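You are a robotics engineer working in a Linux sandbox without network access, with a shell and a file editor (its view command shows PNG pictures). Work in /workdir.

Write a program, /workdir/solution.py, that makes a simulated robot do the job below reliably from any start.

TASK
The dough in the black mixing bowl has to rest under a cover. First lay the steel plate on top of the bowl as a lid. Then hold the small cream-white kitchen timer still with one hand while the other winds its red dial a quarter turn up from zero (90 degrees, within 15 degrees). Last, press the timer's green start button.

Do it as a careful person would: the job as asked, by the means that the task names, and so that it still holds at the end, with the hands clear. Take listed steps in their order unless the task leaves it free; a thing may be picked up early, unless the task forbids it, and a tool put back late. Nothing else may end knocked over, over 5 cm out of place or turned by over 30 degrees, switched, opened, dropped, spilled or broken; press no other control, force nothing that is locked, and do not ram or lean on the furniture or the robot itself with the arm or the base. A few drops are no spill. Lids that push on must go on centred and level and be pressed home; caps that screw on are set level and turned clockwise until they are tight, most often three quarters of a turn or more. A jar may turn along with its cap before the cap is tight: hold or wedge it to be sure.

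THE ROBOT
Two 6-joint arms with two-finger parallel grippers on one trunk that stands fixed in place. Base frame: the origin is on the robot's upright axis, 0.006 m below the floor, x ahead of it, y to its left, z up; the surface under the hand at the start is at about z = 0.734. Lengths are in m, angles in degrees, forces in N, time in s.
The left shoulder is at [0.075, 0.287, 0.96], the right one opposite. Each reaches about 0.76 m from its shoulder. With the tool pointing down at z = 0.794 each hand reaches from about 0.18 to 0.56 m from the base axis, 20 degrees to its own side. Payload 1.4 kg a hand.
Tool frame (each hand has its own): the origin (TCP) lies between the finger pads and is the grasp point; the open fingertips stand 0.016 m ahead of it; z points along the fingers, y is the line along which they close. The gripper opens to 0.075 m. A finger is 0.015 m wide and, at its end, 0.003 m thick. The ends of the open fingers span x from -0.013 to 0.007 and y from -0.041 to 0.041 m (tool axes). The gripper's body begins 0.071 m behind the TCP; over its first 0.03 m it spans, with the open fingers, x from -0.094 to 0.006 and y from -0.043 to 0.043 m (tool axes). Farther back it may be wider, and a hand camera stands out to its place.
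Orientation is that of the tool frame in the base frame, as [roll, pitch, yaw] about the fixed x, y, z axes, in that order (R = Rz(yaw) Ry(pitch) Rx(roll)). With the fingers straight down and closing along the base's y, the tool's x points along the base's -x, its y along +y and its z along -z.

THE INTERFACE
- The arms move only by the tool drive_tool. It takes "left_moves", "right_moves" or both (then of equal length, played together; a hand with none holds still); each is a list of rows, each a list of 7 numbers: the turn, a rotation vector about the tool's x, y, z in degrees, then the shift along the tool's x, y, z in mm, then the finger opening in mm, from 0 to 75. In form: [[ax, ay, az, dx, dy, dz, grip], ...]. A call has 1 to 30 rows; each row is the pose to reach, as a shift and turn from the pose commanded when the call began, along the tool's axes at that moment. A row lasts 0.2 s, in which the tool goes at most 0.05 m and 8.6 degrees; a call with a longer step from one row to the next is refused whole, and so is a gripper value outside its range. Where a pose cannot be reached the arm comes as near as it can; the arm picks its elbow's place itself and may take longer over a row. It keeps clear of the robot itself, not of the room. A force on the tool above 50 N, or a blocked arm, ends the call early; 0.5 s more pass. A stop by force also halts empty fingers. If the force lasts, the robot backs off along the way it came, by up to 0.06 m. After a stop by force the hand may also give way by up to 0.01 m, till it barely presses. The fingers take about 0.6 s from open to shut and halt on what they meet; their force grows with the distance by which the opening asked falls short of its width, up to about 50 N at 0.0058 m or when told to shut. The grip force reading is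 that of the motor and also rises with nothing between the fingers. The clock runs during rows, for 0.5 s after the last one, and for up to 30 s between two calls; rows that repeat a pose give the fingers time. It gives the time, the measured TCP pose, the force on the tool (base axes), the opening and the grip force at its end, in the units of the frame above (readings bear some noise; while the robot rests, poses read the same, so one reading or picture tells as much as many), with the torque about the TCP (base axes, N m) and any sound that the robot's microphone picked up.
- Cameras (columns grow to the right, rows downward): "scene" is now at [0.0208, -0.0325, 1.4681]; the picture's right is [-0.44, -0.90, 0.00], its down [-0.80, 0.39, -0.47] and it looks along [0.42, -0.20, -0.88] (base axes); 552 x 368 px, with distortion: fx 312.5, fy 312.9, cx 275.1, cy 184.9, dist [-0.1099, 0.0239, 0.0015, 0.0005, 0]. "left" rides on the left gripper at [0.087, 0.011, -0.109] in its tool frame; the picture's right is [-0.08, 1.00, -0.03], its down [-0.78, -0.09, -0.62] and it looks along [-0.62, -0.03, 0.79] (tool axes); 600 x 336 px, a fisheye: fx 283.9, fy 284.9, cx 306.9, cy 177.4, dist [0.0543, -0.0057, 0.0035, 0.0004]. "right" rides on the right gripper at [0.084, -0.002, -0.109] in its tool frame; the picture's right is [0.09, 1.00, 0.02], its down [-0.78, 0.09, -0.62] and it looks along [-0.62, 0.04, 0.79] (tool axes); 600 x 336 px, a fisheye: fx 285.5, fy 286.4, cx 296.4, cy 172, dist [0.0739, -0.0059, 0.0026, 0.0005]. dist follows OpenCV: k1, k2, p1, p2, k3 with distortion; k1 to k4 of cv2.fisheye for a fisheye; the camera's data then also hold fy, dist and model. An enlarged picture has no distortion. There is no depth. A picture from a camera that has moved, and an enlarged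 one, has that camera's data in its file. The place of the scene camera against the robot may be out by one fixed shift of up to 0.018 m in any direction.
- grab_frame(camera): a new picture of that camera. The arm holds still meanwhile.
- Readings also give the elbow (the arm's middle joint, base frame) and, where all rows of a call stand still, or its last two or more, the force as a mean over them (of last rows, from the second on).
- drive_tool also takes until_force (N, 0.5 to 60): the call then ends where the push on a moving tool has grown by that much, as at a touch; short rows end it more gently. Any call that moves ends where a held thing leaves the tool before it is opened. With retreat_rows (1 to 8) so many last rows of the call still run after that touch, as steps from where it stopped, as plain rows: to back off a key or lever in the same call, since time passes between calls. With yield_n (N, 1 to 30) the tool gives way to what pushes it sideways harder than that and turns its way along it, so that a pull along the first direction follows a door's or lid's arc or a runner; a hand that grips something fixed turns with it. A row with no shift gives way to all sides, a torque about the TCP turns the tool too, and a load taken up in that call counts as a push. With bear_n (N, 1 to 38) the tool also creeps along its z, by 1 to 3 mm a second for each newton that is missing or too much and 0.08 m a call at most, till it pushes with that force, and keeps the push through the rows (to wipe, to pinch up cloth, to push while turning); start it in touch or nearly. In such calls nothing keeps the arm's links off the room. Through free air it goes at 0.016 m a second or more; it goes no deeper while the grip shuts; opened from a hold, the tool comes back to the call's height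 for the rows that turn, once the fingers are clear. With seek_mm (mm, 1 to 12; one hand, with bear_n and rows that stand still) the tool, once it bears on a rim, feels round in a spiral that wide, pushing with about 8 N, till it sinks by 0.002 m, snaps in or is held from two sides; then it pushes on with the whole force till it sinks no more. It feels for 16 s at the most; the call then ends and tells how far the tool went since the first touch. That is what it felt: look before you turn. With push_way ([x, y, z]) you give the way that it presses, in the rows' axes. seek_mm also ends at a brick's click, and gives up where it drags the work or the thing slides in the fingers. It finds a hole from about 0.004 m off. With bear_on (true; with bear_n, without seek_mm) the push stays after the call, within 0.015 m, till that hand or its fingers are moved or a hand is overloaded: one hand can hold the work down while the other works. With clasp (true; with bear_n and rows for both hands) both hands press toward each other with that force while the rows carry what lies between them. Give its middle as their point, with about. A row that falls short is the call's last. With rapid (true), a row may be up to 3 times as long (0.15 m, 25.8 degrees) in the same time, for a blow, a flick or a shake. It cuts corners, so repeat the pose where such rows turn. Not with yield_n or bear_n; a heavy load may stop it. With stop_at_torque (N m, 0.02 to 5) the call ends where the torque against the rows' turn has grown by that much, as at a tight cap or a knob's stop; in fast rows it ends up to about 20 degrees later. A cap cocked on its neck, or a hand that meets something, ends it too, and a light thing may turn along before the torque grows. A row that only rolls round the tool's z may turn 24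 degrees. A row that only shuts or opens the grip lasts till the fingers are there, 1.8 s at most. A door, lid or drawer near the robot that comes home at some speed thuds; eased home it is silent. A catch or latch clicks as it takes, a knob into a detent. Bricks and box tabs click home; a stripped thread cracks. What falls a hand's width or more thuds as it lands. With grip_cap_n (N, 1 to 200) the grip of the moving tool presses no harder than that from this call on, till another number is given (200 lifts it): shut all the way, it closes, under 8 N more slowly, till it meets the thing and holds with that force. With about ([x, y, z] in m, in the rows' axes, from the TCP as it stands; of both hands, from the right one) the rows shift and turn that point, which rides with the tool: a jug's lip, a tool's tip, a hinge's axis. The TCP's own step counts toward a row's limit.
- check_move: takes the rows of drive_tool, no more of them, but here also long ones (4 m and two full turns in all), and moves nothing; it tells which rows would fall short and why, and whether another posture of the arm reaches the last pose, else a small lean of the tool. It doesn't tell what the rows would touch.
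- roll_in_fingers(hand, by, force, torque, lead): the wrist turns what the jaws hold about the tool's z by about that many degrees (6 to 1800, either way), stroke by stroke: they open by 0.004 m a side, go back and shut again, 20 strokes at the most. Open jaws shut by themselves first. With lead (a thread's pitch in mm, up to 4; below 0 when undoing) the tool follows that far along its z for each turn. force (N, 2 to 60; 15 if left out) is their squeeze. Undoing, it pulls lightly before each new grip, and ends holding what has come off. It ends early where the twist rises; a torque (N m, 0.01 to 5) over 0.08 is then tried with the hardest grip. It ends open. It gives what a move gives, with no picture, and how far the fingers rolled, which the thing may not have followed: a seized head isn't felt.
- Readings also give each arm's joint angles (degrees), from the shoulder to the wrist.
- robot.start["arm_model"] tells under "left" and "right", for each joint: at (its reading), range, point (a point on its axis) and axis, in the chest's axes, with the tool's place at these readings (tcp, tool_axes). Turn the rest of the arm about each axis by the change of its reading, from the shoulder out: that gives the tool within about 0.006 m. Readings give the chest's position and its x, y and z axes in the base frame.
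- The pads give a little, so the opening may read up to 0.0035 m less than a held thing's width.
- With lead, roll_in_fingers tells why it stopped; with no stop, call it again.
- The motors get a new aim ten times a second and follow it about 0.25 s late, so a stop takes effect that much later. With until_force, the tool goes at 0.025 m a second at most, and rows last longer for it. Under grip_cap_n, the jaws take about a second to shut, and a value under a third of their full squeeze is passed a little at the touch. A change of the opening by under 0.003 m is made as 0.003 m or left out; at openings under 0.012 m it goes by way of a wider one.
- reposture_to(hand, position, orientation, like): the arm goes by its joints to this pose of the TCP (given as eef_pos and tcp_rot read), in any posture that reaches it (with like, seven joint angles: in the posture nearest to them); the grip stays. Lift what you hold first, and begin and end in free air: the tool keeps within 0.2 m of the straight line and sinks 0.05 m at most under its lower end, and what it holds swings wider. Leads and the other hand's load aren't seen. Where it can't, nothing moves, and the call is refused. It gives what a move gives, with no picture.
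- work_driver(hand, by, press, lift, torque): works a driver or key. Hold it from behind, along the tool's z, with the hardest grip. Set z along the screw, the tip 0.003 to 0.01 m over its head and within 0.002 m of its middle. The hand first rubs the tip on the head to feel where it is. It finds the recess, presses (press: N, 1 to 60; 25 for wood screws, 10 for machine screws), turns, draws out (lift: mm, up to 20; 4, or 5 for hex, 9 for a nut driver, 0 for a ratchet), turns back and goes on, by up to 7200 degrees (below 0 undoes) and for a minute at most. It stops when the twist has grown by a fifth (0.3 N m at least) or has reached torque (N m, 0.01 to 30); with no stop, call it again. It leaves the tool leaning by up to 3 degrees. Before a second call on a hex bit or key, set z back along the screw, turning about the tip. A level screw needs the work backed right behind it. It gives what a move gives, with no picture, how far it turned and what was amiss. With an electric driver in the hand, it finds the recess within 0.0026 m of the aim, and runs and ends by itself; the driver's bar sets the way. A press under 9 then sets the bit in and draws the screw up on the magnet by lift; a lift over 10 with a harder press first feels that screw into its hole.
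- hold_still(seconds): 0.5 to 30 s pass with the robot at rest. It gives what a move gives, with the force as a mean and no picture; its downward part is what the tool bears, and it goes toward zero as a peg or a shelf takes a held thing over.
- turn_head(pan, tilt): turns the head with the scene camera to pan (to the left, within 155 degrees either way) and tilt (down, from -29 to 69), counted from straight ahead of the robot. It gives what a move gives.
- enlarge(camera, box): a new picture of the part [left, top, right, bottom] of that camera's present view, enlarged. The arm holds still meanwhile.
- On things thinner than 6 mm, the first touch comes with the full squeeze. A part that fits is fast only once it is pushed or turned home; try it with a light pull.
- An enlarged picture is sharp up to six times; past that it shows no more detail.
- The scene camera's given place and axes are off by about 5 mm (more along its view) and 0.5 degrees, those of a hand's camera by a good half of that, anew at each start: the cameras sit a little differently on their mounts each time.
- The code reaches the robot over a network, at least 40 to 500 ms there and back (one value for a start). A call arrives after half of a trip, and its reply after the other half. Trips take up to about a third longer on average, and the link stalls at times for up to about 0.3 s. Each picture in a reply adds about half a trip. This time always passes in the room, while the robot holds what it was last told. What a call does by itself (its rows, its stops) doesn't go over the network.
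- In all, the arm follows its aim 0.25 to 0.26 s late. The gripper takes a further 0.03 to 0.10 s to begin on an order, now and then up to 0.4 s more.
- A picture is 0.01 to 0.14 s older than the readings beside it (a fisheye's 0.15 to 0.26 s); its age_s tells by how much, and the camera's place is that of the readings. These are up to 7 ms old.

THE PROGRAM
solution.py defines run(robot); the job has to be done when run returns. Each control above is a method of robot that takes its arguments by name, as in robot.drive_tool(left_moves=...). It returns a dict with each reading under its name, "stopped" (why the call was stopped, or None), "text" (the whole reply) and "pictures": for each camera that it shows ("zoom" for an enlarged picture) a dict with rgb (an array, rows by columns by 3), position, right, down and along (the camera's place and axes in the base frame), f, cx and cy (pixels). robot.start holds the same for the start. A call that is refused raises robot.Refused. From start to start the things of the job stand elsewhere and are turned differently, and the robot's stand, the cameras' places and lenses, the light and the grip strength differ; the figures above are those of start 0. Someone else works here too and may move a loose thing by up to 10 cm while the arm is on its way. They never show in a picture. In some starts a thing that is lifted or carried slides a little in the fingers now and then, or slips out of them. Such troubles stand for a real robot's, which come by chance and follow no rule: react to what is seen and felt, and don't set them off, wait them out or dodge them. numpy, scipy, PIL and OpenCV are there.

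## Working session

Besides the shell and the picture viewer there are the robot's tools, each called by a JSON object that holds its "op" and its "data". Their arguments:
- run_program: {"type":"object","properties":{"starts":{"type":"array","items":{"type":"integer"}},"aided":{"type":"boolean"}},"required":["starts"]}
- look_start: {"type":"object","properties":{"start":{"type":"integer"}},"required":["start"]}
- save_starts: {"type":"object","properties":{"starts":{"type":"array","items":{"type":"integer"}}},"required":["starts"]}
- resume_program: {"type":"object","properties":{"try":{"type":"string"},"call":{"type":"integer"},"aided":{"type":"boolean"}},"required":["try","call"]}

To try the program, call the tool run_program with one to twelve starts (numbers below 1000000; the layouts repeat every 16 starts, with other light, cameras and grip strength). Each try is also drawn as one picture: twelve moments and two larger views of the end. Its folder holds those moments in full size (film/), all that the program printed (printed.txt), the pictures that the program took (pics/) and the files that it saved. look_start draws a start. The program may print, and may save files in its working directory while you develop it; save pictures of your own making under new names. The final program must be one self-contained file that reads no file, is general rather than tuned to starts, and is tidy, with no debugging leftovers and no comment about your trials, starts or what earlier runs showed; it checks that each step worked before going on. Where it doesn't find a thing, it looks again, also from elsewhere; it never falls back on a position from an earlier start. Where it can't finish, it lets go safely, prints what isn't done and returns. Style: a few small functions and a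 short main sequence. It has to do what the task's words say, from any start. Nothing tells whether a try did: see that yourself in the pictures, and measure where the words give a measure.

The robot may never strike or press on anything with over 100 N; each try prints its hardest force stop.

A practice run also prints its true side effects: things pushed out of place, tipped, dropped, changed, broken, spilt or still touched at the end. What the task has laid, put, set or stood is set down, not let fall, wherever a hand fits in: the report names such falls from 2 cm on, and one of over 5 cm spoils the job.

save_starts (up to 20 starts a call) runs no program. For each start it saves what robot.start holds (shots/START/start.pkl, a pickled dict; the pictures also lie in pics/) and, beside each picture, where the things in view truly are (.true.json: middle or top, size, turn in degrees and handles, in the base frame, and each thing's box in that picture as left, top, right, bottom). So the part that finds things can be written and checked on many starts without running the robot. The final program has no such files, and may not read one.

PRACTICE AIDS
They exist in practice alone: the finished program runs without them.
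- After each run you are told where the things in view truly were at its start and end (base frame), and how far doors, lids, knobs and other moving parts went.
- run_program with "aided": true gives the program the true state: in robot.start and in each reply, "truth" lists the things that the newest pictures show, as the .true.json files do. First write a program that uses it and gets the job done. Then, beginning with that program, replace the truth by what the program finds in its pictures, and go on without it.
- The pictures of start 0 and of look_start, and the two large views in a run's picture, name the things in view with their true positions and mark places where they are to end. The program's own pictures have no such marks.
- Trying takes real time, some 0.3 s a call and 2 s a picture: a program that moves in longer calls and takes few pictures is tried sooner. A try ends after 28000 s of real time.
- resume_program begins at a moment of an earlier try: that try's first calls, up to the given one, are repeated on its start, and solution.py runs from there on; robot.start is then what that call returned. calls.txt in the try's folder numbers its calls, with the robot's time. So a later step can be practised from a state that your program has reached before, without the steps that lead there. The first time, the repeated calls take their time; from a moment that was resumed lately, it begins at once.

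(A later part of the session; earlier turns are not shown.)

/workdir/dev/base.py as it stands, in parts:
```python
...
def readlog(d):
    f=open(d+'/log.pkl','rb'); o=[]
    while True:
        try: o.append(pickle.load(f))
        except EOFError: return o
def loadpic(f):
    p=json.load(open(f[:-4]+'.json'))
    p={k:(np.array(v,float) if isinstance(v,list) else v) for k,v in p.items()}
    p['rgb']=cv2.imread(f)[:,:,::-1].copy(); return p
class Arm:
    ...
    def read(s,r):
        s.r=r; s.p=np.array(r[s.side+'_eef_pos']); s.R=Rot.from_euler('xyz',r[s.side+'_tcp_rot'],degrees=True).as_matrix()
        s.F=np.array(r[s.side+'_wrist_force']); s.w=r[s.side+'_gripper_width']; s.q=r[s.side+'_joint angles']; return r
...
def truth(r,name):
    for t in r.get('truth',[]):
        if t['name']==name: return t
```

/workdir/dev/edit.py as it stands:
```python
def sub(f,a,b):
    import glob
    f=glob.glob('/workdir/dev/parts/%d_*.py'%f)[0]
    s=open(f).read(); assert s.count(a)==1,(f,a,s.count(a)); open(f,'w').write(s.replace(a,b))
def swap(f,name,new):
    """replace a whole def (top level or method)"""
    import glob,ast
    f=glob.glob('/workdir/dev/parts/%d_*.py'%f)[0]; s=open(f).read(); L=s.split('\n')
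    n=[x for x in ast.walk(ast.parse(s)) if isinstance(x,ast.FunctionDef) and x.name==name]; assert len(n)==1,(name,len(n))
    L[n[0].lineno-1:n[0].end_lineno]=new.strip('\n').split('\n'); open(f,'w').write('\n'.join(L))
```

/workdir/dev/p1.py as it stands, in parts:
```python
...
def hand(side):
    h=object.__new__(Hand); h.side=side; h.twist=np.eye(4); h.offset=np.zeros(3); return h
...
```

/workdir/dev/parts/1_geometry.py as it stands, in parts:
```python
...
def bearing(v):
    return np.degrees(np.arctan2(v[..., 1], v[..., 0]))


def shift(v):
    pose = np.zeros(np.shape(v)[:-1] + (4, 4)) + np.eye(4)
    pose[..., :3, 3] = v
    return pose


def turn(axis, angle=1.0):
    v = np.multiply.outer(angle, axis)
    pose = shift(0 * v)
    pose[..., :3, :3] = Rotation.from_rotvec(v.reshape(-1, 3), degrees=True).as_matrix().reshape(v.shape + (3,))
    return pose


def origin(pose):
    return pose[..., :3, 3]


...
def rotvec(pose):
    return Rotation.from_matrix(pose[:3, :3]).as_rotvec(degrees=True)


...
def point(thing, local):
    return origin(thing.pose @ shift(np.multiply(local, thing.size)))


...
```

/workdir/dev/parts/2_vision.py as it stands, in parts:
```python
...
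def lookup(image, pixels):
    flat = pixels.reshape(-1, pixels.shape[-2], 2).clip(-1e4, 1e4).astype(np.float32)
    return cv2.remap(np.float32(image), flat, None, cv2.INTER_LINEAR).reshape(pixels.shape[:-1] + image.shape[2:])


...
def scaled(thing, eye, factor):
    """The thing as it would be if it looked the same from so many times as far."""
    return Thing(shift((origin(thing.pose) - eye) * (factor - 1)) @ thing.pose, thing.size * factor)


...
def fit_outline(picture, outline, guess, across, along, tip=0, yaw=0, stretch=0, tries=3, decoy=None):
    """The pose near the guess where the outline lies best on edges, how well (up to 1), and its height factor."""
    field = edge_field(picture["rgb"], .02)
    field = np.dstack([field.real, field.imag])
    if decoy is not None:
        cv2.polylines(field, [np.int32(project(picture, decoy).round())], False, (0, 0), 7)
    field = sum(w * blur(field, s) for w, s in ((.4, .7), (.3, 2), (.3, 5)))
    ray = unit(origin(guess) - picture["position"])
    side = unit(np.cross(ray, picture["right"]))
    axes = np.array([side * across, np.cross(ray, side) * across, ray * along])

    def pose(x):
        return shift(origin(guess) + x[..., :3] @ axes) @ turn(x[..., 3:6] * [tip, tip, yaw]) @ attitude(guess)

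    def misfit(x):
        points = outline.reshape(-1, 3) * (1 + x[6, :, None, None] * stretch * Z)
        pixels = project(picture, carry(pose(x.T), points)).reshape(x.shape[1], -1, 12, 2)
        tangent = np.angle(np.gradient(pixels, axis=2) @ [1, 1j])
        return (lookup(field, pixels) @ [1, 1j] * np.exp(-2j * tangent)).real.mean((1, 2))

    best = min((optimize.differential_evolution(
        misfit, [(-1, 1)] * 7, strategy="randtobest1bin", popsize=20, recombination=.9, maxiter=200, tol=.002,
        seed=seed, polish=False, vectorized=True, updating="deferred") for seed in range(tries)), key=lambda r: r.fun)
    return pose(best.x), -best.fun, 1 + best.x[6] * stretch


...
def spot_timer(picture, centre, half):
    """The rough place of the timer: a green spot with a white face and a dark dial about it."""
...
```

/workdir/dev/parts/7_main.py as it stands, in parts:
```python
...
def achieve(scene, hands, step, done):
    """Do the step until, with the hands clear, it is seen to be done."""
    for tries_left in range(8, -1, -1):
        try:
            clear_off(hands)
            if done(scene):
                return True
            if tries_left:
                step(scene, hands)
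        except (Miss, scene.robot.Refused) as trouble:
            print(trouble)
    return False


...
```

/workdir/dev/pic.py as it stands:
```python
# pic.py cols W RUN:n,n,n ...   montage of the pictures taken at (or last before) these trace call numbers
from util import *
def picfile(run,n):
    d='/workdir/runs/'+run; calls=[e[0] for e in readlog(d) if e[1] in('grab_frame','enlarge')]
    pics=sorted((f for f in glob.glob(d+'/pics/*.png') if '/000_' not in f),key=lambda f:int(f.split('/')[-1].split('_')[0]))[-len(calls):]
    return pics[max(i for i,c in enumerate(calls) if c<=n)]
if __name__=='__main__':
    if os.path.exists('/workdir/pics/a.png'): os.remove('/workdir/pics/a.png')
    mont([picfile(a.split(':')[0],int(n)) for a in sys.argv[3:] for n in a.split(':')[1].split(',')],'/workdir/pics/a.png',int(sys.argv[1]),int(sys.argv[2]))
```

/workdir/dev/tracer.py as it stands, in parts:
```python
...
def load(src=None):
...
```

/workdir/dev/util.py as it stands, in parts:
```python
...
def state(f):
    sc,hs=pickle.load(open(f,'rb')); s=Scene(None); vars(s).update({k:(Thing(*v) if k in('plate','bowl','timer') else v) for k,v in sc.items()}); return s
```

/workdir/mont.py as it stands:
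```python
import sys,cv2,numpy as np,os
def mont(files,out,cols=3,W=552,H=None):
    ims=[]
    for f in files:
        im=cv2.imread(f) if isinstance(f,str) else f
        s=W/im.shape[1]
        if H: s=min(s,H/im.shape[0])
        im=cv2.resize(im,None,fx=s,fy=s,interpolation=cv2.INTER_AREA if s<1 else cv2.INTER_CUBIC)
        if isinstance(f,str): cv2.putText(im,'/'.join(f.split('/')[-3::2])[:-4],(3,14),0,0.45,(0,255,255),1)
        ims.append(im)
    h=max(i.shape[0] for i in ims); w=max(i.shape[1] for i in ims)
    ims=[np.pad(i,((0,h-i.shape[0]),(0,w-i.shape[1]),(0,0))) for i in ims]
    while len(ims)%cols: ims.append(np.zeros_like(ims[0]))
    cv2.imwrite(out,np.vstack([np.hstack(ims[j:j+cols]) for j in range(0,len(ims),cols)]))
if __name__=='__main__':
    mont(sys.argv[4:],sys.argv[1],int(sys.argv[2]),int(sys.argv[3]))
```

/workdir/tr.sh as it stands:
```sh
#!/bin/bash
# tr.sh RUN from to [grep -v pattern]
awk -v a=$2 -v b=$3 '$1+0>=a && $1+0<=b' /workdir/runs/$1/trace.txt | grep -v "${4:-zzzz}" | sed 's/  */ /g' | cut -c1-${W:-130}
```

```bash
cd /workdir && cat dev/t18.py; cat dev/t9.py; cat dev/util.py; cat dev/tracer.py; ls runs | tail -30
```

```text
from pic import *
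s=state(sorted(glob.glob('/workdir/runs/014_start9/state22*.pkl'))[0]); ims=[]; t=s.timer; print(s.relief,t.size)
for n in 223,258,262:
    p=loadpic(picfile('014_start9',n)); c=p['position']; ol=TIMER_OUTLINE*t.size*[1,1,s.relief]
    sp=spot_timer(p,point(t,BUTTON),.16); g=scaled(sp,c,t.size/sp.size).pose
    for tip in 20,3:
        pose,q,_=fit_outline(p,ol,g,.012,.18*norm(origin(g)-c),tip,15); print(n,tip,'%.3f'%q,rotvec(pose@inv(t.pose)))
        m=project(p,origin(pose@shift(CASE*t.size))); k=3; P=dict(p,rgb=cv2.warpAffine(p['rgb'],np.array([[k,0,200-k*m[0]],[0,k,200-k*m[1]]]),(400,400),flags=cv2.INTER_CUBIC),f=p['f']*k,fy=p['fy']*k,cx=k*(p['cx']-m[0])+200,cy=k*(p['cy']-m[1])+200)
        ims.append(draw(P,carry(pose,ol.reshape(-1,3)),r=8))
mont(ims[0::2]+ims[1::2],'../pics/a.png',3,400)
# collect (picture, fitted timer, relief, true dial angle)
from util import *
out=[]
for d in sorted(glob.glob('/workdir/runs/0*')):
    if not os.path.exists(d+'/log.pkl') or int(d.split('/')[-1][:3])<7: continue
    L=readlog(d); pics=sorted(f for f in glob.glob(d+'/pics/*.png') if '/000_' not in f)
    calls=[e for e in L if e[1] in('grab_frame','enlarge')]
    if len(calls)!=len(pics): print(d,len(calls),len(pics)); pics=pics[-len(calls):]
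    for e,f in zip(calls,pics):
        t=truth(e[3],'kitchen timer'); dl=truth(e[3],'timer dial')
        if not t or not dl: continue
        p=loadpic(f)
        g=Thing(shift(dl['pivot'])@turn(Z,bearing(np.subtract(t['centre'],dl['pivot']))-49),t['size'][0])
        rel=(dl['pivot'][2]-t['foot_top_z'][0])/g.size/TIMER_HEIGHT
        if 'scene' in f: continue
        if 'zoom' in f: pose,q,_=fit_outline(p,TIMER_OUTLINE*g.size*[1,1,rel],g.pose,.03,.05,0,15)
        else:
            sp=spot_timer(p,point(g,BUTTON),.16)
            fits=[fit_outline(p,TIMER_OUTLINE*g.size*[1,1,rel],scaled(x,p['position'],g.size/x.size).pose,.012,.18*norm(origin(g.pose)-p['position']),10,15) for x in(g,sp) if x]
            pose,q,_=max(fits,key=lambda f:f[1])
        if q>.43: out.append((f,pose,g.size,rel,dl['now'],q))
pickle.dump(out,open('dials.pkl','wb')); print(len(out))
import json,time,glob,sys,os,pickle
sys.path.insert(0,'/workdir'); sys.path.insert(0,'/workdir/dev')
from base import loadpic,readlog,truth
from mont import mont
for f in sorted(glob.glob('/workdir/dev/parts/*.py')): exec(compile(open(f).read(),f,'exec'))
np.set_printoptions(precision=3,suppress=True,linewidth=200)
def draw(pic,curves,col=(0,255,0),im=None,r=7):
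    im=pic['rgb'][:,:,::-1].copy() if im is None else im
    for p in project(pic,np.reshape(curves,(-1,3))):
        if abs(p).max()<5000: cv2.circle(im,(int(round(p[0]*8)),int(round(p[1]*8))),r,col,-1,cv2.LINE_AA,3)
    return im
def at(thing,eye,z): return scaled(thing,eye,(eye[2]-z)/(eye[2]-origin(thing.pose)[2]))
def reading(r,side):
    a=r[side+'_tcp_rot']; return shift(r[side+'_eef_pos'])@turn(Z,a[2])@turn(Y,a[1])@turn(X,a[0])
def state(f):
    sc,hs=pickle.load(open(f,'rb')); s=Scene(None); vars(s).update({k:(Thing(*v) if k in('plate','bowl','timer') else v) for k,v in sc.items()}); return s
# dev wrapper: loads the parts and prints what they do
import glob, pickle, numpy as np, functools, traceback
from base import Log, truth
np.set_printoptions(precision=1,suppress=True,linewidth=220)
def load(src=None):
    G={}
    if src: exec(compile(src,'sol','exec'),G)
    else:
        for f in sorted(glob.glob('/workdir/dev/parts/*.py')): exec(compile(open(f).read(),f,'exec'),G)
    out=open('trace.txt','w'); S={'n':lambda:0}; G['S']=S
    def say(*a): print(S['n'](),*a,file=out,flush=True)
    G['say']=say
    o,rv=G['origin'],G['rotvec']; H,Sc=G['Hand'],G['Scene']
    def after(owner,name,fn):
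        d=owner if isinstance(owner,dict) else None
        f=d.get(name) if d is not None else getattr(owner,name,None)
        if f is None: return
        def g(*a,**k):
            try: r=f(*a,**k)
            except Exception as e: say('!!',name,type(e).__name__,e); raise
            try: fn(r,*a)
            except Exception as e: say('tracer',name,e)
            return r
        if d is not None: d[name]=g
        else: setattr(owner,name,g)
    G['after']=after
    note=H.note
    def note2(s,r):
        try: note(s,r)
        finally:
            std={'arm_model','stopped','text','time_s','pictures','truth','chest position','chest axes','head pan, tilt'}
            ex={k:v for k,v in r.items() if k not in std and not k.startswith(('left_','right_')) and 'joints allow' not in k}
            who=[f.name for f in traceback.extract_stack() if f.name not in('g','note2','drive','nudge','move','creep')][-1]
            say('  ',who,s.side[0],o(s.pose)*1000,'F',s.force,'w',round(s.width*1000,1),({k[:22]:str(v)[:60] for k,v in ex.items()}) or '',r.get('stopped') or '')
    H.note=note2
    after(G,'fit_outline',lambda r,p,ol,g,*a,**k:say('fit',len(ol),'q %.2f k %.2f'%r[1:],'d',(o(r[0])-o(g))*1000,rv(r[0]@np.linalg.inv(g)),'tilt %.1f'%G['tilt'](r[0])))
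    after(H,'learn',lambda r,s,p:say('learn',s.side,s.offset*1000,rv(s.twist)))
    after(H,'touch',lambda r,s,t,*a,**k:say('touched',(o(s.pose)-o(t))*1000))
    after(Sc,'rescale',lambda r,s,f:say('rescale %.3f table %.3f plate %.3f timer %.4f'%(f,s.table,s.plate.size*2,s.timer.size)))
    def things(s): return ' '.join(f'{n} {o(t.pose)*1000} {t.size*1000:.1f}' for n,t in(('plate',s.plate),('bowl',s.bowl),('timer',s.timer)))
    def surveyed(r,s,*a):
        S['scene']=s; say('survey',things(s),'wound',s.wound,'tilt %.1f'%G['tilt'](s.plate.pose))
        pickle.dump(({k:(tuple(v) if isinstance(v,G['Thing']) else v) for k,v in vars(s).items() if k!='robot'},{h.side:{k:v for k,v in vars(h).items() if k!='robot'} for h in S['hands']}),open('state%d.pkl'%S['n'](),'wb'))
    after(Sc,'survey',surveyed)
    S['hands']=[]; after(H,'__init__',lambda r,s,*a:S['hands'].append(s))
    after(G,'watch_plate',lambda r,s,*a:say('plate-seat',(o(r)-s.seat())*1000,'tilt %.1f'%G['tilt'](r)))
    after(Sc,'bowl_wall',lambda r,s,*a:say('wall',np.percentile(r,[10,50,80,100])))
    after(G,'dial_angle',lambda r,*a:say('dial',r))
    after(G,'plan_laying',lambda r,*a:traceback.extract_stack()[-3].name=='seat_plate' and say('lay %.2f az %.0f slope %.0f'%(r[0],G['bearing'](r[1][:3,0]),G['tilt'](r[1]))))
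    after(G,'plan_timer',lambda r,s,t:traceback.extract_stack()[-3].name=='set_timer' and say('plan %.2f'%r[0],r[1],r[4],*['az %.0f lean %.0f'%(G['bearing']((t.pose@p)[:3,2]),180-G['tilt'](p)) for p in(r[3],r[5])],G['joints'](r[2],t.pose@r[5])[0]))
    after(G,'plan_taking',lambda r,s,h:say('take',h.side,'%.2f'%r[0],G['joints'](h.side,r[1])[0],'lean %.0f'%(180-G['tilt'](r[1]))))
    after(G,'plan_fetching',lambda r,s:say('fetch',o(r)*1000,rv(r)))
    for n in 'bowl_covered','timer_set','timer_running','take_plate','seat_plate','hold_timer','grip_dial','turn_dial','press_start','carry_timer': after(G,n,lambda r,*a,n=n:say('==',n,r if np.ndim(r)==0 else '',*[x for x in a if np.isscalar(x)]))
    return G
def start(robot,src=None):
    G=load(src); robot=Log(robot); G['S']['n']=lambda:robot.n
    return G,robot
def restore(G,robot,f):
    sc,hs=pickle.load(open(f,'rb')); scene=G['Scene'](robot); hands={}
    vars(scene).update({k:(G['Thing'](*v) if k in('plate','bowl','timer') else v) for k,v in sc.items()})
    for side,v in hs.items():
        h=hands[side]=object.__new__(G['Hand']); vars(h).update(v,robot=robot); G['S']['hands'].append(h); h.note(robot.start)
    return scene,hands
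006_start0
007_start1
007_start10
007_start12
007_start14
007_start15
007_start2
007_start3
007_start4
007_start5
007_start6
007_start7
007_start9
008_start14
008_start5
009_start14
009_start5
010_start14
010_start5
011_start14
012_start0
012_start5
012_start9
013_start1
013_start10
013_start3
013_start9
014_start10
014_start2
014_start9
```

```bash
cd /workdir && grep -h "fit 15 " runs/01[234]*/trace.txt | awk '{print $5, $NF}' | awk '$2>0.05' | sort -k2 -n | awk '{printf "%s/%s ", $1,$2}'; echo; ./tr.sh 014_start9 220 330 "creep\|touch \|draw_back" | grep "fit\|learn\|!!\|dial" | head -70
```

```text
0.50/0.1 0.50/0.1 0.50/0.1 0.55/0.1 0.56/0.1 0.57/0.1 0.57/0.1 0.62/0.1 0.56/0.2 0.57/0.2 0.62/0.2 0.43/0.3 0.43/0.3 0.44/0.3 0.48/0.3 0.48/0.3 0.49/0.3 0.49/0.3 0.49/0.3 0.50/0.3 0.57/0.3 0.43/0.4 0.47/0.4 0.48/0.4 0.48/0.4 0.48/0.4 0.48/0.4 0.49/0.4 0.53/0.4 0.54/0.4 0.55/0.4 0.56/0.4 0.58/0.4 0.38/0.5 0.49/0.5 0.49/0.5 0.52/0.5 0.53/0.5 0.56/0.5 0.56/0.5 0.56/0.5 0.58/0.5 0.59/0.5 0.40/0.6 0.40/0.6 0.43/0.6 0.46/0.6 0.47/0.6 0.47/0.6 0.48/0.6 0.50/0.6 0.59/0.6 0.59/0.6 0.63/0.6 0.38/0.7 0.41/0.7 0.41/0.7 0.47/0.7 0.47/0.7 0.47/0.7 0.51/0.7 0.52/0.7 0.54/0.7 0.57/0.7 0.59/0.7 0.63/0.7 0.41/0.8 0.41/0.8 0.46/0.8 0.48/0.8 0.50/0.8 0.51/0.8 0.55/0.8 0.55/0.8 0.56/0.8 0.56/0.8 0.57/0.8 0.59/0.8 0.59/0.8 0.61/0.8 0.38/0.9 0.39/0.9 0.39/0.9 0.41/0.9 0.42/0.9 0.42/0.9 0.43/0.9 0.43/0.9 0.48/0.9 0.48/0.9 0.48/0.9 0.50/0.9 0.50/0.9 0.51/0.9 0.53/0.9 0.53/0.9 0.55/0.9 0.55/0.9 0.57/0.9 0.61/0.9 0.37/1.0 0.44/1.0 0.46/1.0 0.48/1.0 0.49/1.0 0.51/1.0 0.51/1.0 0.51/1.0 0.55/1.0 0.57/1.0 0.59/1.0 0.37/1.1 0.39/1.1 0.39/1.1 0.39/1.1 0.40/1.1 0.49/1.1 0.51/1.1 0.55/1.1 0.61/1.1 0.38/1.2 0.40/1.2 0.51/1.2 0.52/1.2 0.57/1.2 0.59/1.2 0.61/1.2 0.43/1.3 0.43/1.3 0.43/1.3 0.44/1.3 0.44/1.3 0.45/1.3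 0.45/1.3 0.51/1.3 0.52/1.3 0.59/1.3 0.59/1.3 0.43/1.4 0.45/1.4 0.51/1.4 0.52/1.4 0.56/1.4 0.46/1.5 0.52/1.5 0.56/1.5 0.57/1.5 0.44/1.6 0.54/1.6 0.54/1.6 0.38/1.7 0.39/1.7 0.39/1.7 0.43/1.7 0.48/1.7 0.38/1.8 0.45/1.8 0.59/1.8 0.35/1.9 0.44/1.9 0.44/1.9 0.55/1.9 0.57/1.9 0.40/2.0 0.44/2.0 0.45/2.0 0.47/2.0 0.50/2.0 0.53/2.0 0.57/2.0 0.59/2.0 0.44/2.1 0.45/2.1 0.53/2.1 0.53/2.1 0.55/2.1 0.58/2.1 0.47/2.2 0.57/2.2 0.15/2.3 0.43/2.3 0.50/2.3 0.45/2.4 0.53/2.4 0.40/2.5 0.53/2.5 0.53/2.5 0.58/2.6 0.45/2.7 0.53/2.7 0.36/2.8 0.55/2.8 0.56/2.8 0.57/2.8 0.57/2.8 0.45/2.9 0.48/2.9 0.49/2.9 0.53/2.9 0.48/3.0 0.53/3.0 0.55/3.0 0.49/3.1 0.53/3.1 0.57/3.1 0.49/3.2 0.61/3.2 0.63/3.3 0.50/3.4 0.50/3.4 0.57/3.4 0.58/3.4 0.58/3.4 0.43/3.5 0.53/3.5 0.56/3.5 0.57/3.5 0.61/3.5 0.57/3.7 0.44/3.8 0.46/3.8 0.50/3.8 0.52/3.8 0.57/3.8 0.57/3.8 0.63/3.8 0.53/3.9 0.42/4.0 0.55/4.0 0.56/4.0 0.57/4.0 0.57/4.0 0.57/4.0 0.57/4.0 0.45/4.1 0.50/4.1 0.52/4.1 0.55/4.1 0.57/4.1 0.52/4.2 0.43/4.3 0.45/4.3 0.46/4.3 0.56/4.3 0.52/4.4 0.52/4.4 0.43/4.5 0.52/4.5 0.52/4.5 0.52/4.5 0.53/4.5 0.52/4.7 0.52/4.8 0.52/4.8 0.45/4.9 0.52/4.9 0.52/4.9 0.15/5.1 0.52/5.1 0.47/5.3 0.45/5.4 0.50/5.8 0.46/5.9 0.46/6.0 0.43/6.1 0.50/6.3 0.42/6.5 0.50/6.5 0.57/6.6 0.45/6.9 0.17/7.1 0.50/7.2 0.59/7.3 0.49/7.8 0.14/7.9 0.16/8.2 0.20/9.1 0.26/9.1 0.27/9.4 0.47/9.8 0.48/9.9 0.29/10.0 0.29/10.0 0.48/10.0 0.48/10.0 0.47/10.1 0.47/10.1 0.48/10.1 0.37/10.2 0.17/10.3 0.25/10.3 0.33/10.5 0.48/10.5 0.46/10.9 0.46/10.9 0.17/11.0 0.30/11.0 0.30/11.1 0.28/11.4 0.20/12.2 0.22/12.4 0.18/12.9 0.28/13.0 0.24/13.9 0.35/14.1 
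220 fit 15 q 0.68 k 1.05 d [ 5.8 3.8 -9.8] [0. 0. 2.1] tilt 0.0
220 dial 89
223 fit 15 q 0.46 k 1.00 d [-1.6 -6. 4.3] [ -4.4 -10. 2.6] tilt 10.9
223 fit 15 q 0.46 k 1.00 d [ 0. -0.4 6. ] [ -4.3 -10. 0.8] tilt 10.9
223 dial 89
223 learn left [ 60. -18.3 0.8] [ 4.4 10. -2.6]
223 !! carry_timer Miss the timer has been moved
227 fit 15 q 0.68 k 1.04 d [ 7. 4.2 -10.5] [0. 0. 2.] tilt 0.0
227 dial 90
230 fit 15 q 0.47 k 1.00 d [-0.7 -5.4 3.2] [ 1.4 -10. 4.3] tilt 10.1
230 fit 15 q 0.47 k 1.00 d [0.3 0.2 5.9] [ 1.3 -10. 2. ] tilt 10.1
230 dial 89
230 learn left [61.3 14.5 1.3] [-1.1 10. -4. ]
230 !! carry_timer Miss the timer has been moved
234 fit 15 q 0.69 k 1.07 d [ 6.6 4.2 -10.8] [0. 0. 2.] tilt 0.0
234 dial 90
237 fit 15 q 0.48 k 1.00 d [-2.6 -6.1 5.7] [ 1. -9.9 3.3] tilt 9.9
237 fit 15 q 0.48 k 1.00 d [-1. -0.2 7.8] [ 2.3 -9.8 1.4] tilt 10.1
237 dial 90
237 learn left [61.4 20.3 -1.4] [-2.1 9.9 -3.4]
237 !! carry_timer Miss the timer has been moved
241 fit 15 q 0.68 k 1.03 d [ 6.3 4. -10.1] [0. 0. 2.] tilt 0.0
241 dial 90
244 fit 15 q 0.47 k 1.00 d [-0.7 -6.5 0.3] [ 1. -5.2 1.8] tilt 5.3
244 fit 15 q 0.47 k 1.00 d [-0.5 -0. 7. ] [ 0.2 -9.8 1.3] tilt 9.8
244 dial 90
244 learn left [60.6 7.9 0.3] [-0. 9.8 -3.3]
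244 !! carry_timer Miss the timer has been moved
248 fit 15 q 0.69 k 1.04 d [ 6.6 4.2 -10.3] [0. 0. 1.9] tilt 0.0
248 dial 90
251 fit 15 q 0.48 k 1.00 d [-2.2 -6.5 5.2] [ -0.5 -10. 2.8] tilt 10.0
251 fit 15 q 0.48 k 1.00 d [-0.7 -0.6 7.1] [ -0.7 -10. 0.5] tilt 10.0
251 dial 89
251 learn left [61.4 2.7 -0. ] [ 0.9 10. -2.7]
251 !! carry_timer Miss the timer has been moved
255 fit 15 q 0.68 k 1.05 d [ 6.6 4.2 -10.7] [0. 0. 1.9] tilt 0.0
255 dial 90
258 fit 15 q 0.45 k 1.00 d [-0.8 -6. -0.3] [ 0.8 -4.8 1.8] tilt 4.9
258 fit 15 q 0.45 k 1.00 d [ 1.4 -0.3 0.9] [ 1.5 -5.1 -0.2] tilt 5.4
258 dial 89
258 learn left [29.7 12.2 4.5] [-0.8 4.8 -1.8]
262 fit 15 q 0.40 k 1.00 d [13.6 2.1 2.2] [ 1.3 -1.5 4.6] tilt 2.0
262 fit 15 q 0.40 k 1.00 d [1.5 0.1 2.7] [ 1.5 -1.9 2.2] tilt 2.5
262 dial 91
262 learn left [23.4 16.6 2.7] [-2.1 6.8 -6.1]
264 fit 15 q 0.39 k 1.00 d [-0.7 0.8 0.6] [-0.6 -0.9 -0.2] tilt 1.1
264 fit 15 q 0.39 k 1.00 d [ 1.3 -0.3 0.9] [-0.5 -1. 1.6] tilt 1.1
264 dial 93
264 learn left [27.8 13.9 2.3] [-1.7 7.8 -5.8]
273 grip_dial l [482.3 348.9 827.6] F [-0.9 -0.5 1.6] w 47.0 
275 == grip_dial None
304 fit 15 q 0.69 k 1.06 d [ 4.4 4.9 -10.4] [0. 0. 2.4] tilt 0.0
304 dial 90
306 fit 15 q 0.68 k 1.06 d [ 4.7 5.5 -11.2] [0. 0. 2.5] tilt 0.0
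306 dial 89
313 fit 15 q 0.61 k 1.00 d [-1. -8.8 -0.4] [1.1 0.1 1.9] tilt 1.1
313 fit 15 q 0.61 k 1.00 d [ 1.2 -0.8 0.9] [1.1 0.2 0.4] tilt 1.2
313 dial 89
313 learn left [ 0. 16.4 0.4] [-1.1 -0.1 -1.9]
315 fit 15 q 0.62 k 1.00 d [-0.4 1.7 1.6] [ 0. 0.1 -0. ] tilt 0.1
315 fit 15 q 0.62 k 1.00 d [-1.2 -2.1 1.9] [-0. 0.2 2.4] tilt 0.2
315 dial 92
315 learn left [-0.3 14.5 -1. ] [-1.1 -0.3 -1.8]
```

```bash
cd /workdir && cat > dev/t19.py <<'E'
import glob,re,numpy as np
np.set_printoptions(precision=1,suppress=True)
for f in sorted(glob.glob('/workdir/runs/01[234]*/trace.txt')):
    L=open(f).read().split('\n'); out=[]; last=-99
    for i,l in enumerate(L):
        if ' learn ' in l and ' dial ' in L[i-1]:
            n=int(l.split()[0]); v=[np.array(x.split(),float) for x in re.findall(r'\[(.*?)\]',l)]
            out.append(('\n   ' if n-last>8 else '')+f"{n}{l.split()[2][0]}:{v[1][0]:.0f},{v[1][1]:.0f},{v[1][2]:.0f}"); last=n
    print(f.split('/')[-2],' '.join(out))
E
python3 dev/t19.py
```

```text
012_start0 
   100l:2,4,-0 103r:-2,3,-0 105l:3,4,-0 108l:2,4,-0 
   124r:-2,3,-1 127r:-3,4,-1 
   147r:-2,3,-1 149r:-2,3,-1 
   167r:-2,4,-1 
   186l:4,4,-1 189l:4,3,0 192l:3,4,-0
012_start5 
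   63r:-1,-4,1 66l:2,6,-0 69r:-2,-5,2 71r:-1,-5,1 
   83l:2,3,-1 85l:2,3,0 
   104l:2,3,1 
   122l:3,7,0 124l:1,5,-1 127l:0,6,-1
012_start9 
   80l:-1,-0,-2 83l:-1,0,-2 
   105l:-0,-1,-1 107l:0,0,-1 110l:-0,0,-2
013_start1 
   90l:-0,-1,-1 93r:-2,2,-1 95l:1,-0,-1 
   108r:-1,3,-1 111r:-2,3,-2 
   138r:-2,3,-2 
   164r:-2,3,-4 
   199l:-0,-1,-1 202l:0,-1,-0 206l:0,-1,-0
013_start10 
   210l:-0,2,-0 213l:-2,2,1 216l:-2,2,0 
   244l:-1,2,0 247l:-1,2,0 250l:-1,2,0 
   297r:-6,-2,-2 300l:-2,4,-0 302r:-8,1,-4 305r:-8,2,-4 
   316l:-1,4,-0 
   346r:-6,-1,-3 349l:-2,5,-0 351r:-7,2,-2 354r:-7,2,-2 
   363l:-0,4,1 
   390r:-7,-0,-2 393l:-1,4,0 395r:-8,2,-2 
   408l:-0,3,0 
   435r:-6,1,-2 438l:-1,5,-0 440r:-7,2,-2 
   450l:-0,3,0 
   478r:-8,0,-2 481l:-1,5,-0 484r:-7,2,-2 487r:-7,2,-2 
   497l:-0,3,0 
   525r:-7,0,-2 528l:-2,4,-0 530r:-7,2,-1 
   542l:-1,4,0
013_start3 
   130l:4,-0,1 133r:0,2,-2 137l:3,-1,1 140l:4,-0,1 
   151r:-1,2,-3 155r:-2,2,-2 157r:-3,1,-4 
   181r:-2,2,-3 
   210l:2,-1,0 214l:3,-2,1 218l:3,-1,1
013_start9 
   152l:-4,-1,-2 154l:-3,-1,-2 158l:-2,-0,-1 
   202r:-4,1,-1 
   214r:-3,-2,-1 
   226r:-3,-1,-1 
   238r:-4,-1,-1 
   250r:-3,-2,-1 
   262r:-4,-2,-1 
   274r:-3,-2,-1
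014_start10 
   87l:-1,2,-0 90l:-2,2,0 93l:-1,2,1 
   136r:-6,-0,-3 139r:-6,2,-1 
   152l:1,6,-0 155l:1,2,1 158l:1,2,0 
   184l:1,3,7 186l:2,3,7 
   209l:1,3,6 
   235l:2,4,-1 238l:1,2,0 241l:1,2,0 
   269l:1,4,-0 272l:1,3,1 275l:0,3,1 
   328l:-0,3,0 331l:-0,2,0 333l:0,2,1
014_start2 
   88l:3,2,-0 91l:1,1,-0 
   104r:-3,-1,3 106r:-2,-0,2 108r:-2,-0,2 
   132r:-2,-0,2 
   156r:-2,-0,1 
   186l:2,0,-2 188l:3,3,-2 191l:2,2,-2
014_start9 
   79l:-3,-2,-2 82l:-2,-0,-2 86l:-3,-0,-2 
   131r:-3,-2,-2 135r:-4,-2,-2 
   145l:-3,2,-3 148l:-2,1,-3 151l:-2,1,-2 
   175l:-2,2,8 177l:-2,1,7 
   197l:-3,2,7 
   223l:4,10,-3 230l:-1,10,-4 237l:-2,10,-3 244l:-0,10,-3 251l:1,10,-3 258l:-1,5,-2 262l:-2,7,-6 264l:-2,8,-6 
   313l:-1,-0,-2 315l:-1,-0,-2
```

```bash
cd /workdir/dev && python3 - <<'E'
from edit import *
sub(2,"""        return (lookup(field, pixels) @ [1, 1j] * np.exp(-2j * tangent)).real.mean((1, 2))
""","""        return (lookup(field, pixels) @ [1, 1j] * np.exp(-2j * tangent)).real.mean((1, 2)) + PRIOR * (x[3]**2 + x[4]**2)
""")
E
cat > t20.py <<'E'
import pic, util
from pic import *
s=state(sorted(glob.glob('/workdir/runs/014_start9/state22*.pkl'))[0]); t=s.timer
cases=[]
for n in 223,237,258,262,264:
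    p=loadpic(picfile('014_start9',n)); sp=spot_timer(p,point(t,BUTTON),.16)
    cases.append((f'glare{n}',p,scaled(sp,p['position'],t.size/sp.size).pose,t.size,s.relief))
D=[d for d in pickle.load(open('dials.pkl','rb')) if 'zoom' not in d[0]]
for f,pose,size,rel,now,q in D[::3]:
    cases.append((f.split('/')[-3]+f.split('/')[-1][:4],loadpic(f),shift(origin(pose))@turn(Z,bearing(pose[:3,0])),size,rel))
for name,p,g,size,rel in cases:
    o=[]
    for pr in 0,.04,.08:
        util.PRIOR=pr
        pose,q,_=fit_outline(p,TIMER_OUTLINE*size*[1,1,rel],g,.012,.18*norm(origin(g)-p['position']),10,15)
        o.append('%.2f %5.1f %5.1f'%(q,*rotvec(pose@inv(g))[:2]))
    print(name.ljust(18),'d%.2f'%norm(origin(g)-p['position']),' | '.join(o))
E
time python3 t20.py
```

```text
glare223           d0.31 0.46  -4.3  -9.9 | 0.44   0.6  -2.4 | 0.44   0.3  -1.9
glare237           d0.31 0.48   2.7  -9.9 | 0.47   0.5  -2.7 | 0.47   0.2  -1.9
glare258           d0.31 0.45  -3.6 -10.0 | 0.44   0.7  -2.7 | 0.44   0.6  -1.7
glare262           d0.19 0.40   2.1  -6.9 | 0.38   1.6  -5.3 | 0.37   1.1  -1.5
glare264           d0.18 0.39   0.9  -2.2 | 0.39   0.8  -1.8 | 0.39   0.8  -1.3
007_start1020_     d0.26 0.65   0.1   0.8 | 0.65   0.4   0.8 | 0.65   0.2   0.5
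007_start10022_    d0.19 0.61   1.0  -2.4 | 0.61   0.4  -1.6 | 0.61   0.8  -1.1
007_start14018_    d0.25 0.66  -1.3   1.7 | 0.66  -0.6   0.8 | 0.66  -0.6   0.6
007_start15022_    d0.19 0.59  -0.7  -3.8 | 0.58  -0.6  -3.1 | 0.58  -0.6  -2.3
007_start3021_     d0.24 0.66  -1.8   0.7 | 0.66  -1.4   0.4 | 0.66  -0.7   0.2
007_start4019_     d0.25 0.66   1.5   1.9 | 0.66   1.1   1.3 | 0.66   0.4   1.0
007_start5023_     d0.18 0.70   0.0  -4.0 | 0.70  -0.9  -2.0 | 0.69  -0.9  -2.0
007_start7020_     d0.24 0.66   0.3  -3.0 | 0.66   0.1  -1.7 | 0.66   0.3  -1.2
007_start9022_     d0.19 0.60   0.5  -0.3 | 0.60   0.7  -0.1 | 0.60   0.4  -0.0
010_start14109_    d0.22 0.53  -2.5   4.3 | 0.52  -2.4   3.7 | 0.52  -1.8   3.1
010_start14151_    d0.13 0.45  -9.8  10.0 | 0.39  -5.1  10.0 | 0.37  -2.7   3.0
010_start14210_    d0.18 0.50   1.1  -4.2 | 0.50   1.0  -4.1 | 0.49   0.9  -3.8
011_start14232_    d0.18 0.47  -1.0   3.7 | 0.47  -0.8   3.2 | 0.46  -0.5   2.7
011_start14252_    d0.15 0.48  -1.8   6.1 | 0.47  -1.6   5.5 | 0.46  -1.5   4.8
011_start14259_    d0.15 0.48  -1.6   6.2 | 0.46  -1.5   5.6 | 0.45  -1.2   5.0
real	0m24.110s
user	0m24.316s
sys	0m0.356s
```

```bash
cd /workdir/dev && cat > still.py <<'E'
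# true timer pose and dial at each change
from util import *
for d in sorted(glob.glob('/workdir/runs/'+sys.argv[1])):
    L=readlog(d); last=None; out=[]
    for e in L:
        t=truth(e[3],'kitchen timer') if isinstance(e[3],dict) else None; dl=truth(e[3],'timer dial') if t else None
        if not t or not dl: continue
        v=np.array([*np.multiply(t['centre'][:2],1000),bearing(np.subtract(t['centre'],dl['pivot'])),dl['now']])
        if last is None: last=v
        dv=v-last; dv[2]=(dv[2]+180)%360-180
        if abs(dv).max()>1.5: out.append(f"{e[0]}: {norm(dv[:2]):.0f}mm {dv[2]:.0f}° dial {v[3]:.0f}"); last=v
    print(d.split('/')[-1],' | '.join(out))
E
python3 still.py '01[234]*'
```

```text
012_start0 117: 0mm 2° dial 0 | 118: 1mm -2° dial 0 | 119: 0mm 2° dial 0 | 140: 1mm -2° dial -0 | 141: 0mm -2° dial 0 | 142: 2mm 4° dial 52 | 144: 1mm -2° dial 51 | 162: 1mm 0° dial 88 | 163: 0mm 0° dial 90 | 171: 15mm 9° dial 90 | 204: 2mm 0° dial 90 | 205: 1mm -2° dial 90 | 206: 17mm 2° dial 90
012_start5 98: 1mm -2° dial 87 | 107: 4mm 0° dial 87 | 137: 0mm 0° dial 90
012_start9 91: 1mm -2° dial 0 | 93: 9mm 0° dial -0 | 94: 11mm 2° dial -0 | 95: 65mm -2° dial -0 | 96: 3mm 2° dial -0 | 97: 64mm -2° dial 0 | 120: 2mm 0° dial 0 | 122: 11mm 0° dial 0 | 123: 12mm 0° dial 0 | 124: 38mm -2° dial 0 | 125: 4mm -0° dial 0 | 126: 35mm 0° dial 0 | 127: 2mm 0° dial 0 | 128: 37mm -0° dial 0 | 129: 2mm 0° dial 0 | 130: 35mm 2° dial 0 | 131: 3mm 0° dial 0 | 132: 2mm -0° dial 0 | 134: 2mm 0° dial 0 | 137: 2mm -2° dial -0
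013_start1 122: 0mm -2° dial 0 | 124: 1mm 0° dial 52 | 125: 1mm 2° dial 52 | 144: 1mm -2° dial 52 | 149: 3mm 2° dial 88 | 150: 0mm 2° dial 90 | 217: 2mm -2° dial 90 | 218: 0mm 3° dial 90 | 219: 1mm -2° dial 90 | 221: 2mm 2° dial 90 | 225: 0mm -2° dial 90 | 226: 1mm -2° dial 90 | 227: 1mm 2° dial 90
013_start10 229: 6mm -1° dial 0 | 230: 8mm 0° dial 0 | 231: 77mm 11° dial 0 | 232: 3mm 0° dial 0 | 263: 10mm 3° dial 0 | 264: 11mm -3° dial 0 | 265: 57mm 10° dial 0 | 266: 2mm -3° dial 0 | 267: 56mm 10° dial 0 | 268: 60mm 8° dial 0 | 269: 59mm 9° dial -0 | 270: 57mm 6° dial -0 | 271: 4mm 4° dial -0 | 272: 4mm -4° dial -0 | 280: 2mm 2° dial 0 | 310: 1mm -2° dial 0 | 311: 0mm 2° dial 0 | 312: 3mm -2° dial 0 | 313: 0mm 2° dial 0 | 332: 1mm -3° dial 0 | 357: 1mm 3° dial 0 | 358: 1mm -2° dial 0 | 360: 3mm 0° dial 0 | 376: 1mm 2° dial 0 | 400: 1mm -3° dial 0 | 404: 1mm 3° dial 0 | 415: 1mm -2° dial 0 | 419: 1mm 2° dial 0 | 420: 0mm -2° dial 0 | 445: 0mm 2° dial 0 | 446: 1mm -2° dial 0 | 447: 1mm 2° dial 0 | 448: 1mm -3° dial 0 | 458: 1mm 3° dial 0 | 462: 1mm -2° dial 0 | 493: 1mm 2° dial 0 | 494: 0mm -2° dial 0 | 505: 0mm 2° dial 0 | 510: 0mm -2° dial 0 | 537: 1mm 2° dial 0 | 556: 0mm -2° dial 0
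013_start3 147: 2mm 0° dial 0 | 148: 2mm 0° dial 0 | 170: 1mm 0° dial 88 | 171: 0mm 0° dial 90 | 189: 1mm 2° dial 90
013_start9 163: 0mm -2° dial 0 | 169: 9mm -2° dial 0 | 170: 9mm 2° dial 0 | 171: 43mm -18° dial 0 | 172: 4mm -2° dial 0 | 173: 49mm -21° dial 0 | 174: 1mm 2° dial 0 | 175: 44mm -21° dial 0 | 176: 45mm -20° dial 0 | 177: 39mm -20° dial 0 | 178: 2mm 0° dial 0 | 179: 2mm -0° dial 0 | 180: 1mm -2° dial 0 | 181: 1mm 2° dial 0 | 184: 2mm -2° dial -0 | 185: 1mm 2° dial -0 | 186: 1mm -2° dial 0
014_start10 105: 8mm 0° dial 0 | 106: 11mm 0° dial 0 | 108: 71mm 6° dial 0 | 109: 71mm 10° dial 0 | 110: 4mm -0° dial 0 | 111: 73mm 8° dial 0 | 112: 73mm 8° dial 0 | 113: 75mm 8° dial 0 | 121: 2mm 0° dial -0 | 172: 2mm -6° dial 82 | 199: 0mm 1° dial 90 | 200: 0mm 2° dial 90 | 215: 1mm -2° dial 90 | 253: 6mm 2° dial 90 | 254: 2mm -2° dial 90 | 255: 3mm 2° dial 90 | 256: 37mm 0° dial 90 | 289: 9mm -2° dial 90 | 290: 9mm 1° dial 90 | 291: 2mm 0° dial 90 | 292: 66mm -6° dial 90 | 293: 69mm -8° dial 90 | 294: 64mm -8° dial 90 | 295: 67mm -6° dial 90 | 296: 65mm -7° dial 90 | 297: 3mm 0° dial 90 | 299: 2mm 0° dial 90 | 300: 1mm 2° dial 90 | 302: 1mm -2° dial 90 | 303: 1mm 2° dial 90 | 305: 2mm -3° dial 90 | 307: 1mm 3° dial 90 | 338: 0mm -2° dial 90
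014_start2 99: 1mm -2° dial 0 | 120: 0mm 2° dial 83 | 144: 0mm 0° dial 90 | 165: 0mm 2° dial 90 | 166: 0mm -2° dial 90
014_start9 96: 1mm -2° dial 0 | 98: 11mm -0° dial 0 | 99: 14mm 0° dial 0 | 101: 55mm -18° dial 0 | 102: 5mm -2° dial 0 | 103: 55mm -20° dial 0 | 104: 55mm -21° dial 0 | 105: 50mm -20° dial 0 | 106: 48mm -22° dial 0 | 107: 6mm 2° dial 0 | 108: 4mm -2° dial 0 | 112: 2mm 0° dial -0 | 113: 1mm 2° dial -0 | 114: 0mm -2° dial -0 | 115: 1mm 3° dial 0 | 141: 2mm -0° dial 0 | 162: 2mm -2° dial 0 | 164: 6mm -8° dial 76 | 165: 2mm -2° dial 78 | 185: 1mm 3° dial 78 | 188: 1mm 0° dial 90 | 210: 2mm 0° dial 90 | 271: 2mm -1° dial 90 | 274: 3mm 1° dial 90 | 276: 12mm -2° dial 90 | 277: 10mm 2° dial 90 | 278: 44mm 22° dial 90 | 279: 2mm 2° dial 90 | 280: 53mm 20° dial 90 | 281: 54mm 23° dial 90 | 282: 58mm 21° dial 90 | 283: 60mm 21° dial 90 | 284: 4mm -0° dial 90 | 285: 5mm 0° dial 90 | 291: 4mm 3° dial 90
```

```bash
cd /workdir/dev && python3 - <<'E'
from edit import *
sub(2,"""        return (lookup(field, pixels) @ [1, 1j] * np.exp(-2j * tangent)).real.mean((1, 2)) + PRIOR * (x[3]**2 + x[4]**2)
""","""        return (lookup(field, pixels) @ [1, 1j] * np.exp(-2j * tangent)).real.mean((1, 2)) + tipping(x)
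""")
sub(2,"""    def misfit(x):
""","""    def tipping(x):
        return .05 * (x[3]**2 + x[4]**2)

    def misfit(x):
""")
sub(2,"return pose(best.x), -best.fun, 1","return pose(best.x), tipping(best.x) - best.fun, 1")
sub(7,"""            print(trouble)
""","""            print(trouble)
            scene.failed_poses += [hand.pose for hand in hands.values() if not hand.parked]
""")
E
cd ..; ./tr.sh 014_start9 126 212 "fit " | cut -c1-150
```

```text
126 swing l [ 59.6 522.7 1019.4] F [0.8 4.8 2. ] w 45.4 
128 dial -1
128 survey plate [576. 744.9 907.2] 116.0 bowl [570.8 740.9 881.4] 95.4 timer [469.3 347.7 803.8] 88.3 wound -1 tilt 0.4
128 == timer_set False
128 plan 0.54 left 90 az 45 lean 10 az 50 lean 63 [ 51.7 69. 66.9 -18.9 -1.2 90.6]
129 swing r [354.2 237.1 971.6] F [-2.6 -5.6 0.3] w 74.9 
130 fingers r [353.8 237.2 971.5] F [-4.2 -4.8 1.1] w 74.9 
131 dial 3
131 learn right [-4.8 16.1 0.1] [-3.2 -2.5 -1.5]
132 reach r [443.7 257. 849.7] F [-5.2 -6. 3.1] w 74.9 
133 reach r [445.5 256.2 851. ] F [0.4 0.6 0.4] w 74.9 
134 reach r [445.8 255.4 849.9] F [-2.7 -2.6 2.7] w 74.9 
135 dial 2
135 learn right [-6.6 14. 2.6] [-4. -2. -1.7]
136 fingers r [443.9 251.9 849.8] F [0. 0. 1.] w 0.0 
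137 reach r [457.7 269.7 829.3] F [-8. -8.7 4. ] w 0.0 
138 touch r [457.4 269.3 817.7] F [-3.9 -3.7 2.3] w 0.0 
139 touch r [457.7 270.5 817.4] F [-4.3 -4.4 3.6] w 0.0 
140 touch r [458.3 271.3 817.2] F [-3.8 -3.9 3.9] w 0.0 
141 touch r [459.5 272. 817.3] F [-2.2 -2.3 3.2] w 0.0 
141 touched [1.1 1. 6.2]
142 press r [458.3 271.3 811.6] F [-1.5 -2.8 9.7] w 0.0 
142 == hold_timer None
143 swing l [412.2 291.7 972.1] F [-7.8 1.2 -3.8] w 45.4 
144 fingers l [412.5 291.8 972.3] F [-4.2 0.5 -1.2] w 74.6 
145 dial 0
145 learn left [10.3 22.8 6.4] [-3.2 2.1 -2.8]
146 reach l [462.4 336.4 860.9] F [-4.3 -0.4 0.5] w 59.8 
147 reach l [460.5 337.7 856.3] F [-1.8 -0.5 0.4] w 59.8 
148 dial -1
148 learn left [5.8 9.1 0.2] [-2.2 1.4 -2.7]
149 reach l [457.2 339.9 857.1] F [-4.3 -1.7 -0.3] w 59.8 
150 reach l [459.1 338.9 857.9] F [-4.5 -0.8 -0.2] w 59.8 
151 dial 1
151 learn left [ 5.2 11.4 -0.6] [-2.2 1.2 -2.5]
152 reach l [466.1 345.1 838.8] F [ 0.8 -1.8 -0.6] w 47.0 
153 touch l [473.4 346.3 834.9] F [-3.7 -0.6 0.7] w 47.0 
154 touch l [467.7 346.2 828.7] F [0.9 0.1 1.5] w 47.0 
155 touch l [469.1 347. 828. ] F [-0.2 -0.4 1.4] w 47.0 
156 touch l [469.7 347. 825.5] F [ 0. -0.4 1.6] w 47.0 
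157 touch l [469.9 347.2 824.7] F [ 1.7 -0.6 3.3] w 47.0 
158 touch l [470. 347.1 824.3] F [ 0.4 -1.4 4.6] w 47.0 
159 touch l [469.9 347.3 823.6] F [ 2.4 -0.3 6.4] w 46.7 
160 touch l [470.1 346.5 823.3] F [1.7 0.2 7.9] w 46.7 
160 touched [2.1 0.1 3.5]
161 grip_dial l [469.9 346.9 824.1] F [2.7 0.7 2.5] w 46.7 
162 fingers l [470.1 347.9 824.1] F [-1.7 0.2 2.8] w 30.7 
163 fingers l [470.1 347.9 824.1] F [-1.8 -0.5 2.8] w 30.7 
163 == grip_dial None
164 turn_dial l [478.3 345.3 824.4] F [-1.1 0.3 1.3] w 30.7 {'heard': 'click, click, click'} 
164 == turn_dial None 89
165 fingers l [476.7 346.5 824. ] F [0.7 0.6 3.4] w 44.8 
166 draw_back l [476.4 346.5 824. ] F [-4.7 1. 1.7] w 44.8 
167 draw_back l [473.5 346.6 824.3] F [-3.8 -0.4 -0.5] w 44.8 
168 draw_back l [468.3 346.6 827.1] F [-7.9 -0.2 0.3] w 44.8 
169 draw_back l [474.3 347.8 829.6] F [-5. -0.1 -0.4] w 44.8 
170 draw_back l [476.5 347.3 830.1] F [-4.8 0.2 -0.5] w 44.8 
171 draw_back l [475.6 347.5 857.3] F [-0.9 -0.1 -2. ] w 44.8 
172 reach l [461.5 334.1 861.2] F [ 4.1 -0.3 0.2] w 59.8 
173 reach l [459. 338.3 860.7] F [-6. -0.1 -1.5] w 59.8 
174 reach l [459.4 338.7 860.3] F [-6.4 -1.4 -0.1] w 59.8 
175 dial 80
175 learn left [-2.8 6.7 -0.3] [-1.7 1.5 7.6]
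176 reach l [459.5 338.2 858.8] F [-8.5 -1.2 -1.1] w 59.8 
177 dial 77
177 learn left [-4.9 10.9 -1.5] [-2.3 1. 7.3]
178 reach l [466.4 346.1 838.9] F [-4.4 -2.2 0. ] w 46.7 
179 touch l [470.4 347.9 830.9] F [-2.2 -0.7 2. ] w 46.7 
180 touch l [472.8 348.4 830.9] F [ 2.1 -0.1 1.7] w 46.7 
181 touch l [468.8 347.7 824.8] F [-0.1 -0.1 0.5] w 46.7 
182 touch l [469. 347.7 823.9] F [ 1.5 -0.8 2.3] w 46.7 
183 touch l [469.1 347.6 823.8] F [2.4 0.2 2.6] w 46.7 
184 touch l [469.3 347.7 823.5] F [3.3 1.1 4.9] w 46.7 
184 touched [1.2 1.3 3.7]
185 grip_dial l [469.2 347.8 824. ] F [0.7 0.4 1.6] w 46.7 
186 fingers l [468.6 347.3 823.7] F [ 1.4 -0.6 0. ] w 31.0 
187 fingers l [468.6 347.3 823.6] F [ 2.2 -0.5 1.2] w 31.0 
187 == grip_dial None
188 turn_dial l [468.2 346.5 823.7] F [-2.2 -0.4 -0.3] w 31.0 {'heard': 'click'} 
188 == turn_dial None 13
189 fingers l [467.6 347.9 824. ] F [1.1 0.1 0.1] w 45.4 
190 draw_back l [467.6 347.8 824.2] F [-0.3 -0.2 -0.5] w 45.4 
191 draw_back l [465.3 347.6 825.7] F [-0.7 -0.8 -0.7] w 45.4 
192 draw_back l [466.6 347.6 828.1] F [-2. -0.6 -0.7] w 45.4 
193 draw_back l [466.5 347.5 830.3] F [-1.5 -1.2 -2.6] w 45.4 
194 draw_back l [466.3 347.3 861.9] F [ 3.2 0.2 -1.8] w 45.4 
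195 reach l [463.1 339.7 860.8] F [9.2 1.2 0.7] w 60.2 
196 reach l [459.5 338.1 857.7] F [4.6 0.6 0.2] w 60.2 
197 dial 91
197 learn left [-2.4 14.6 -1.4] [-2.7 1.7 7.2]
198 draw_back l [459.2 340.4 858.3] F [ 1.1 1.5 -1.7] w 60.2 
199 draw_back l [458.6 340.4 861.2] F [-2.8 0.4 -1.1] w 60.2 
200 draw_back l [458.4 340.4 863.9] F [ 0.1 0.1 -1.5] w 60.2 
201 draw_back l [460.7 340.1 868.4] F [ 1.7 0.8 -1.5] w 60.2 
202 draw_back l [461.1 340.8 916.4] F [-1.6 0.3 -2.1] w 60.2 
203 let_go r [459.8 272. 817.2] F [-1.9 -2.8 0.1] w 0.0 
204 draw_back r [459. 273.1 817.2] F [ 1.3 0.9 -0.3] w 0.0 
205 draw_back r [459.3 272.9 817.1] F [-1.2 -2.1 1.1] w 0.0 
206 draw_back r [459.7 272.4 817.5] F [-0.5 -0.3 -1.2] w 0.0 
207 draw_back r [459.2 272.1 818. ] F [ 1.4 2.2 -2.3] w 0.0 
208 draw_back r [458.7 272. 818.3] F [ 1.6 1.2 -2.1] w 0.0 
209 draw_back r [458.5 271.5 818.7] F [ 0.7 1.3 -1. ] w 0.0 
210 draw_back r [459.3 270.4 819. ] F [-0.7 -1.2 -0.1] w 0.0 
211 draw_back r [458.5 270.2 819. ] F [ 4.6 6.1 -2.5] w 0.0 
212 draw_back r [458.8 270. 820. ] F [ 2.3 3.5 -3.9] w 0.0 
```

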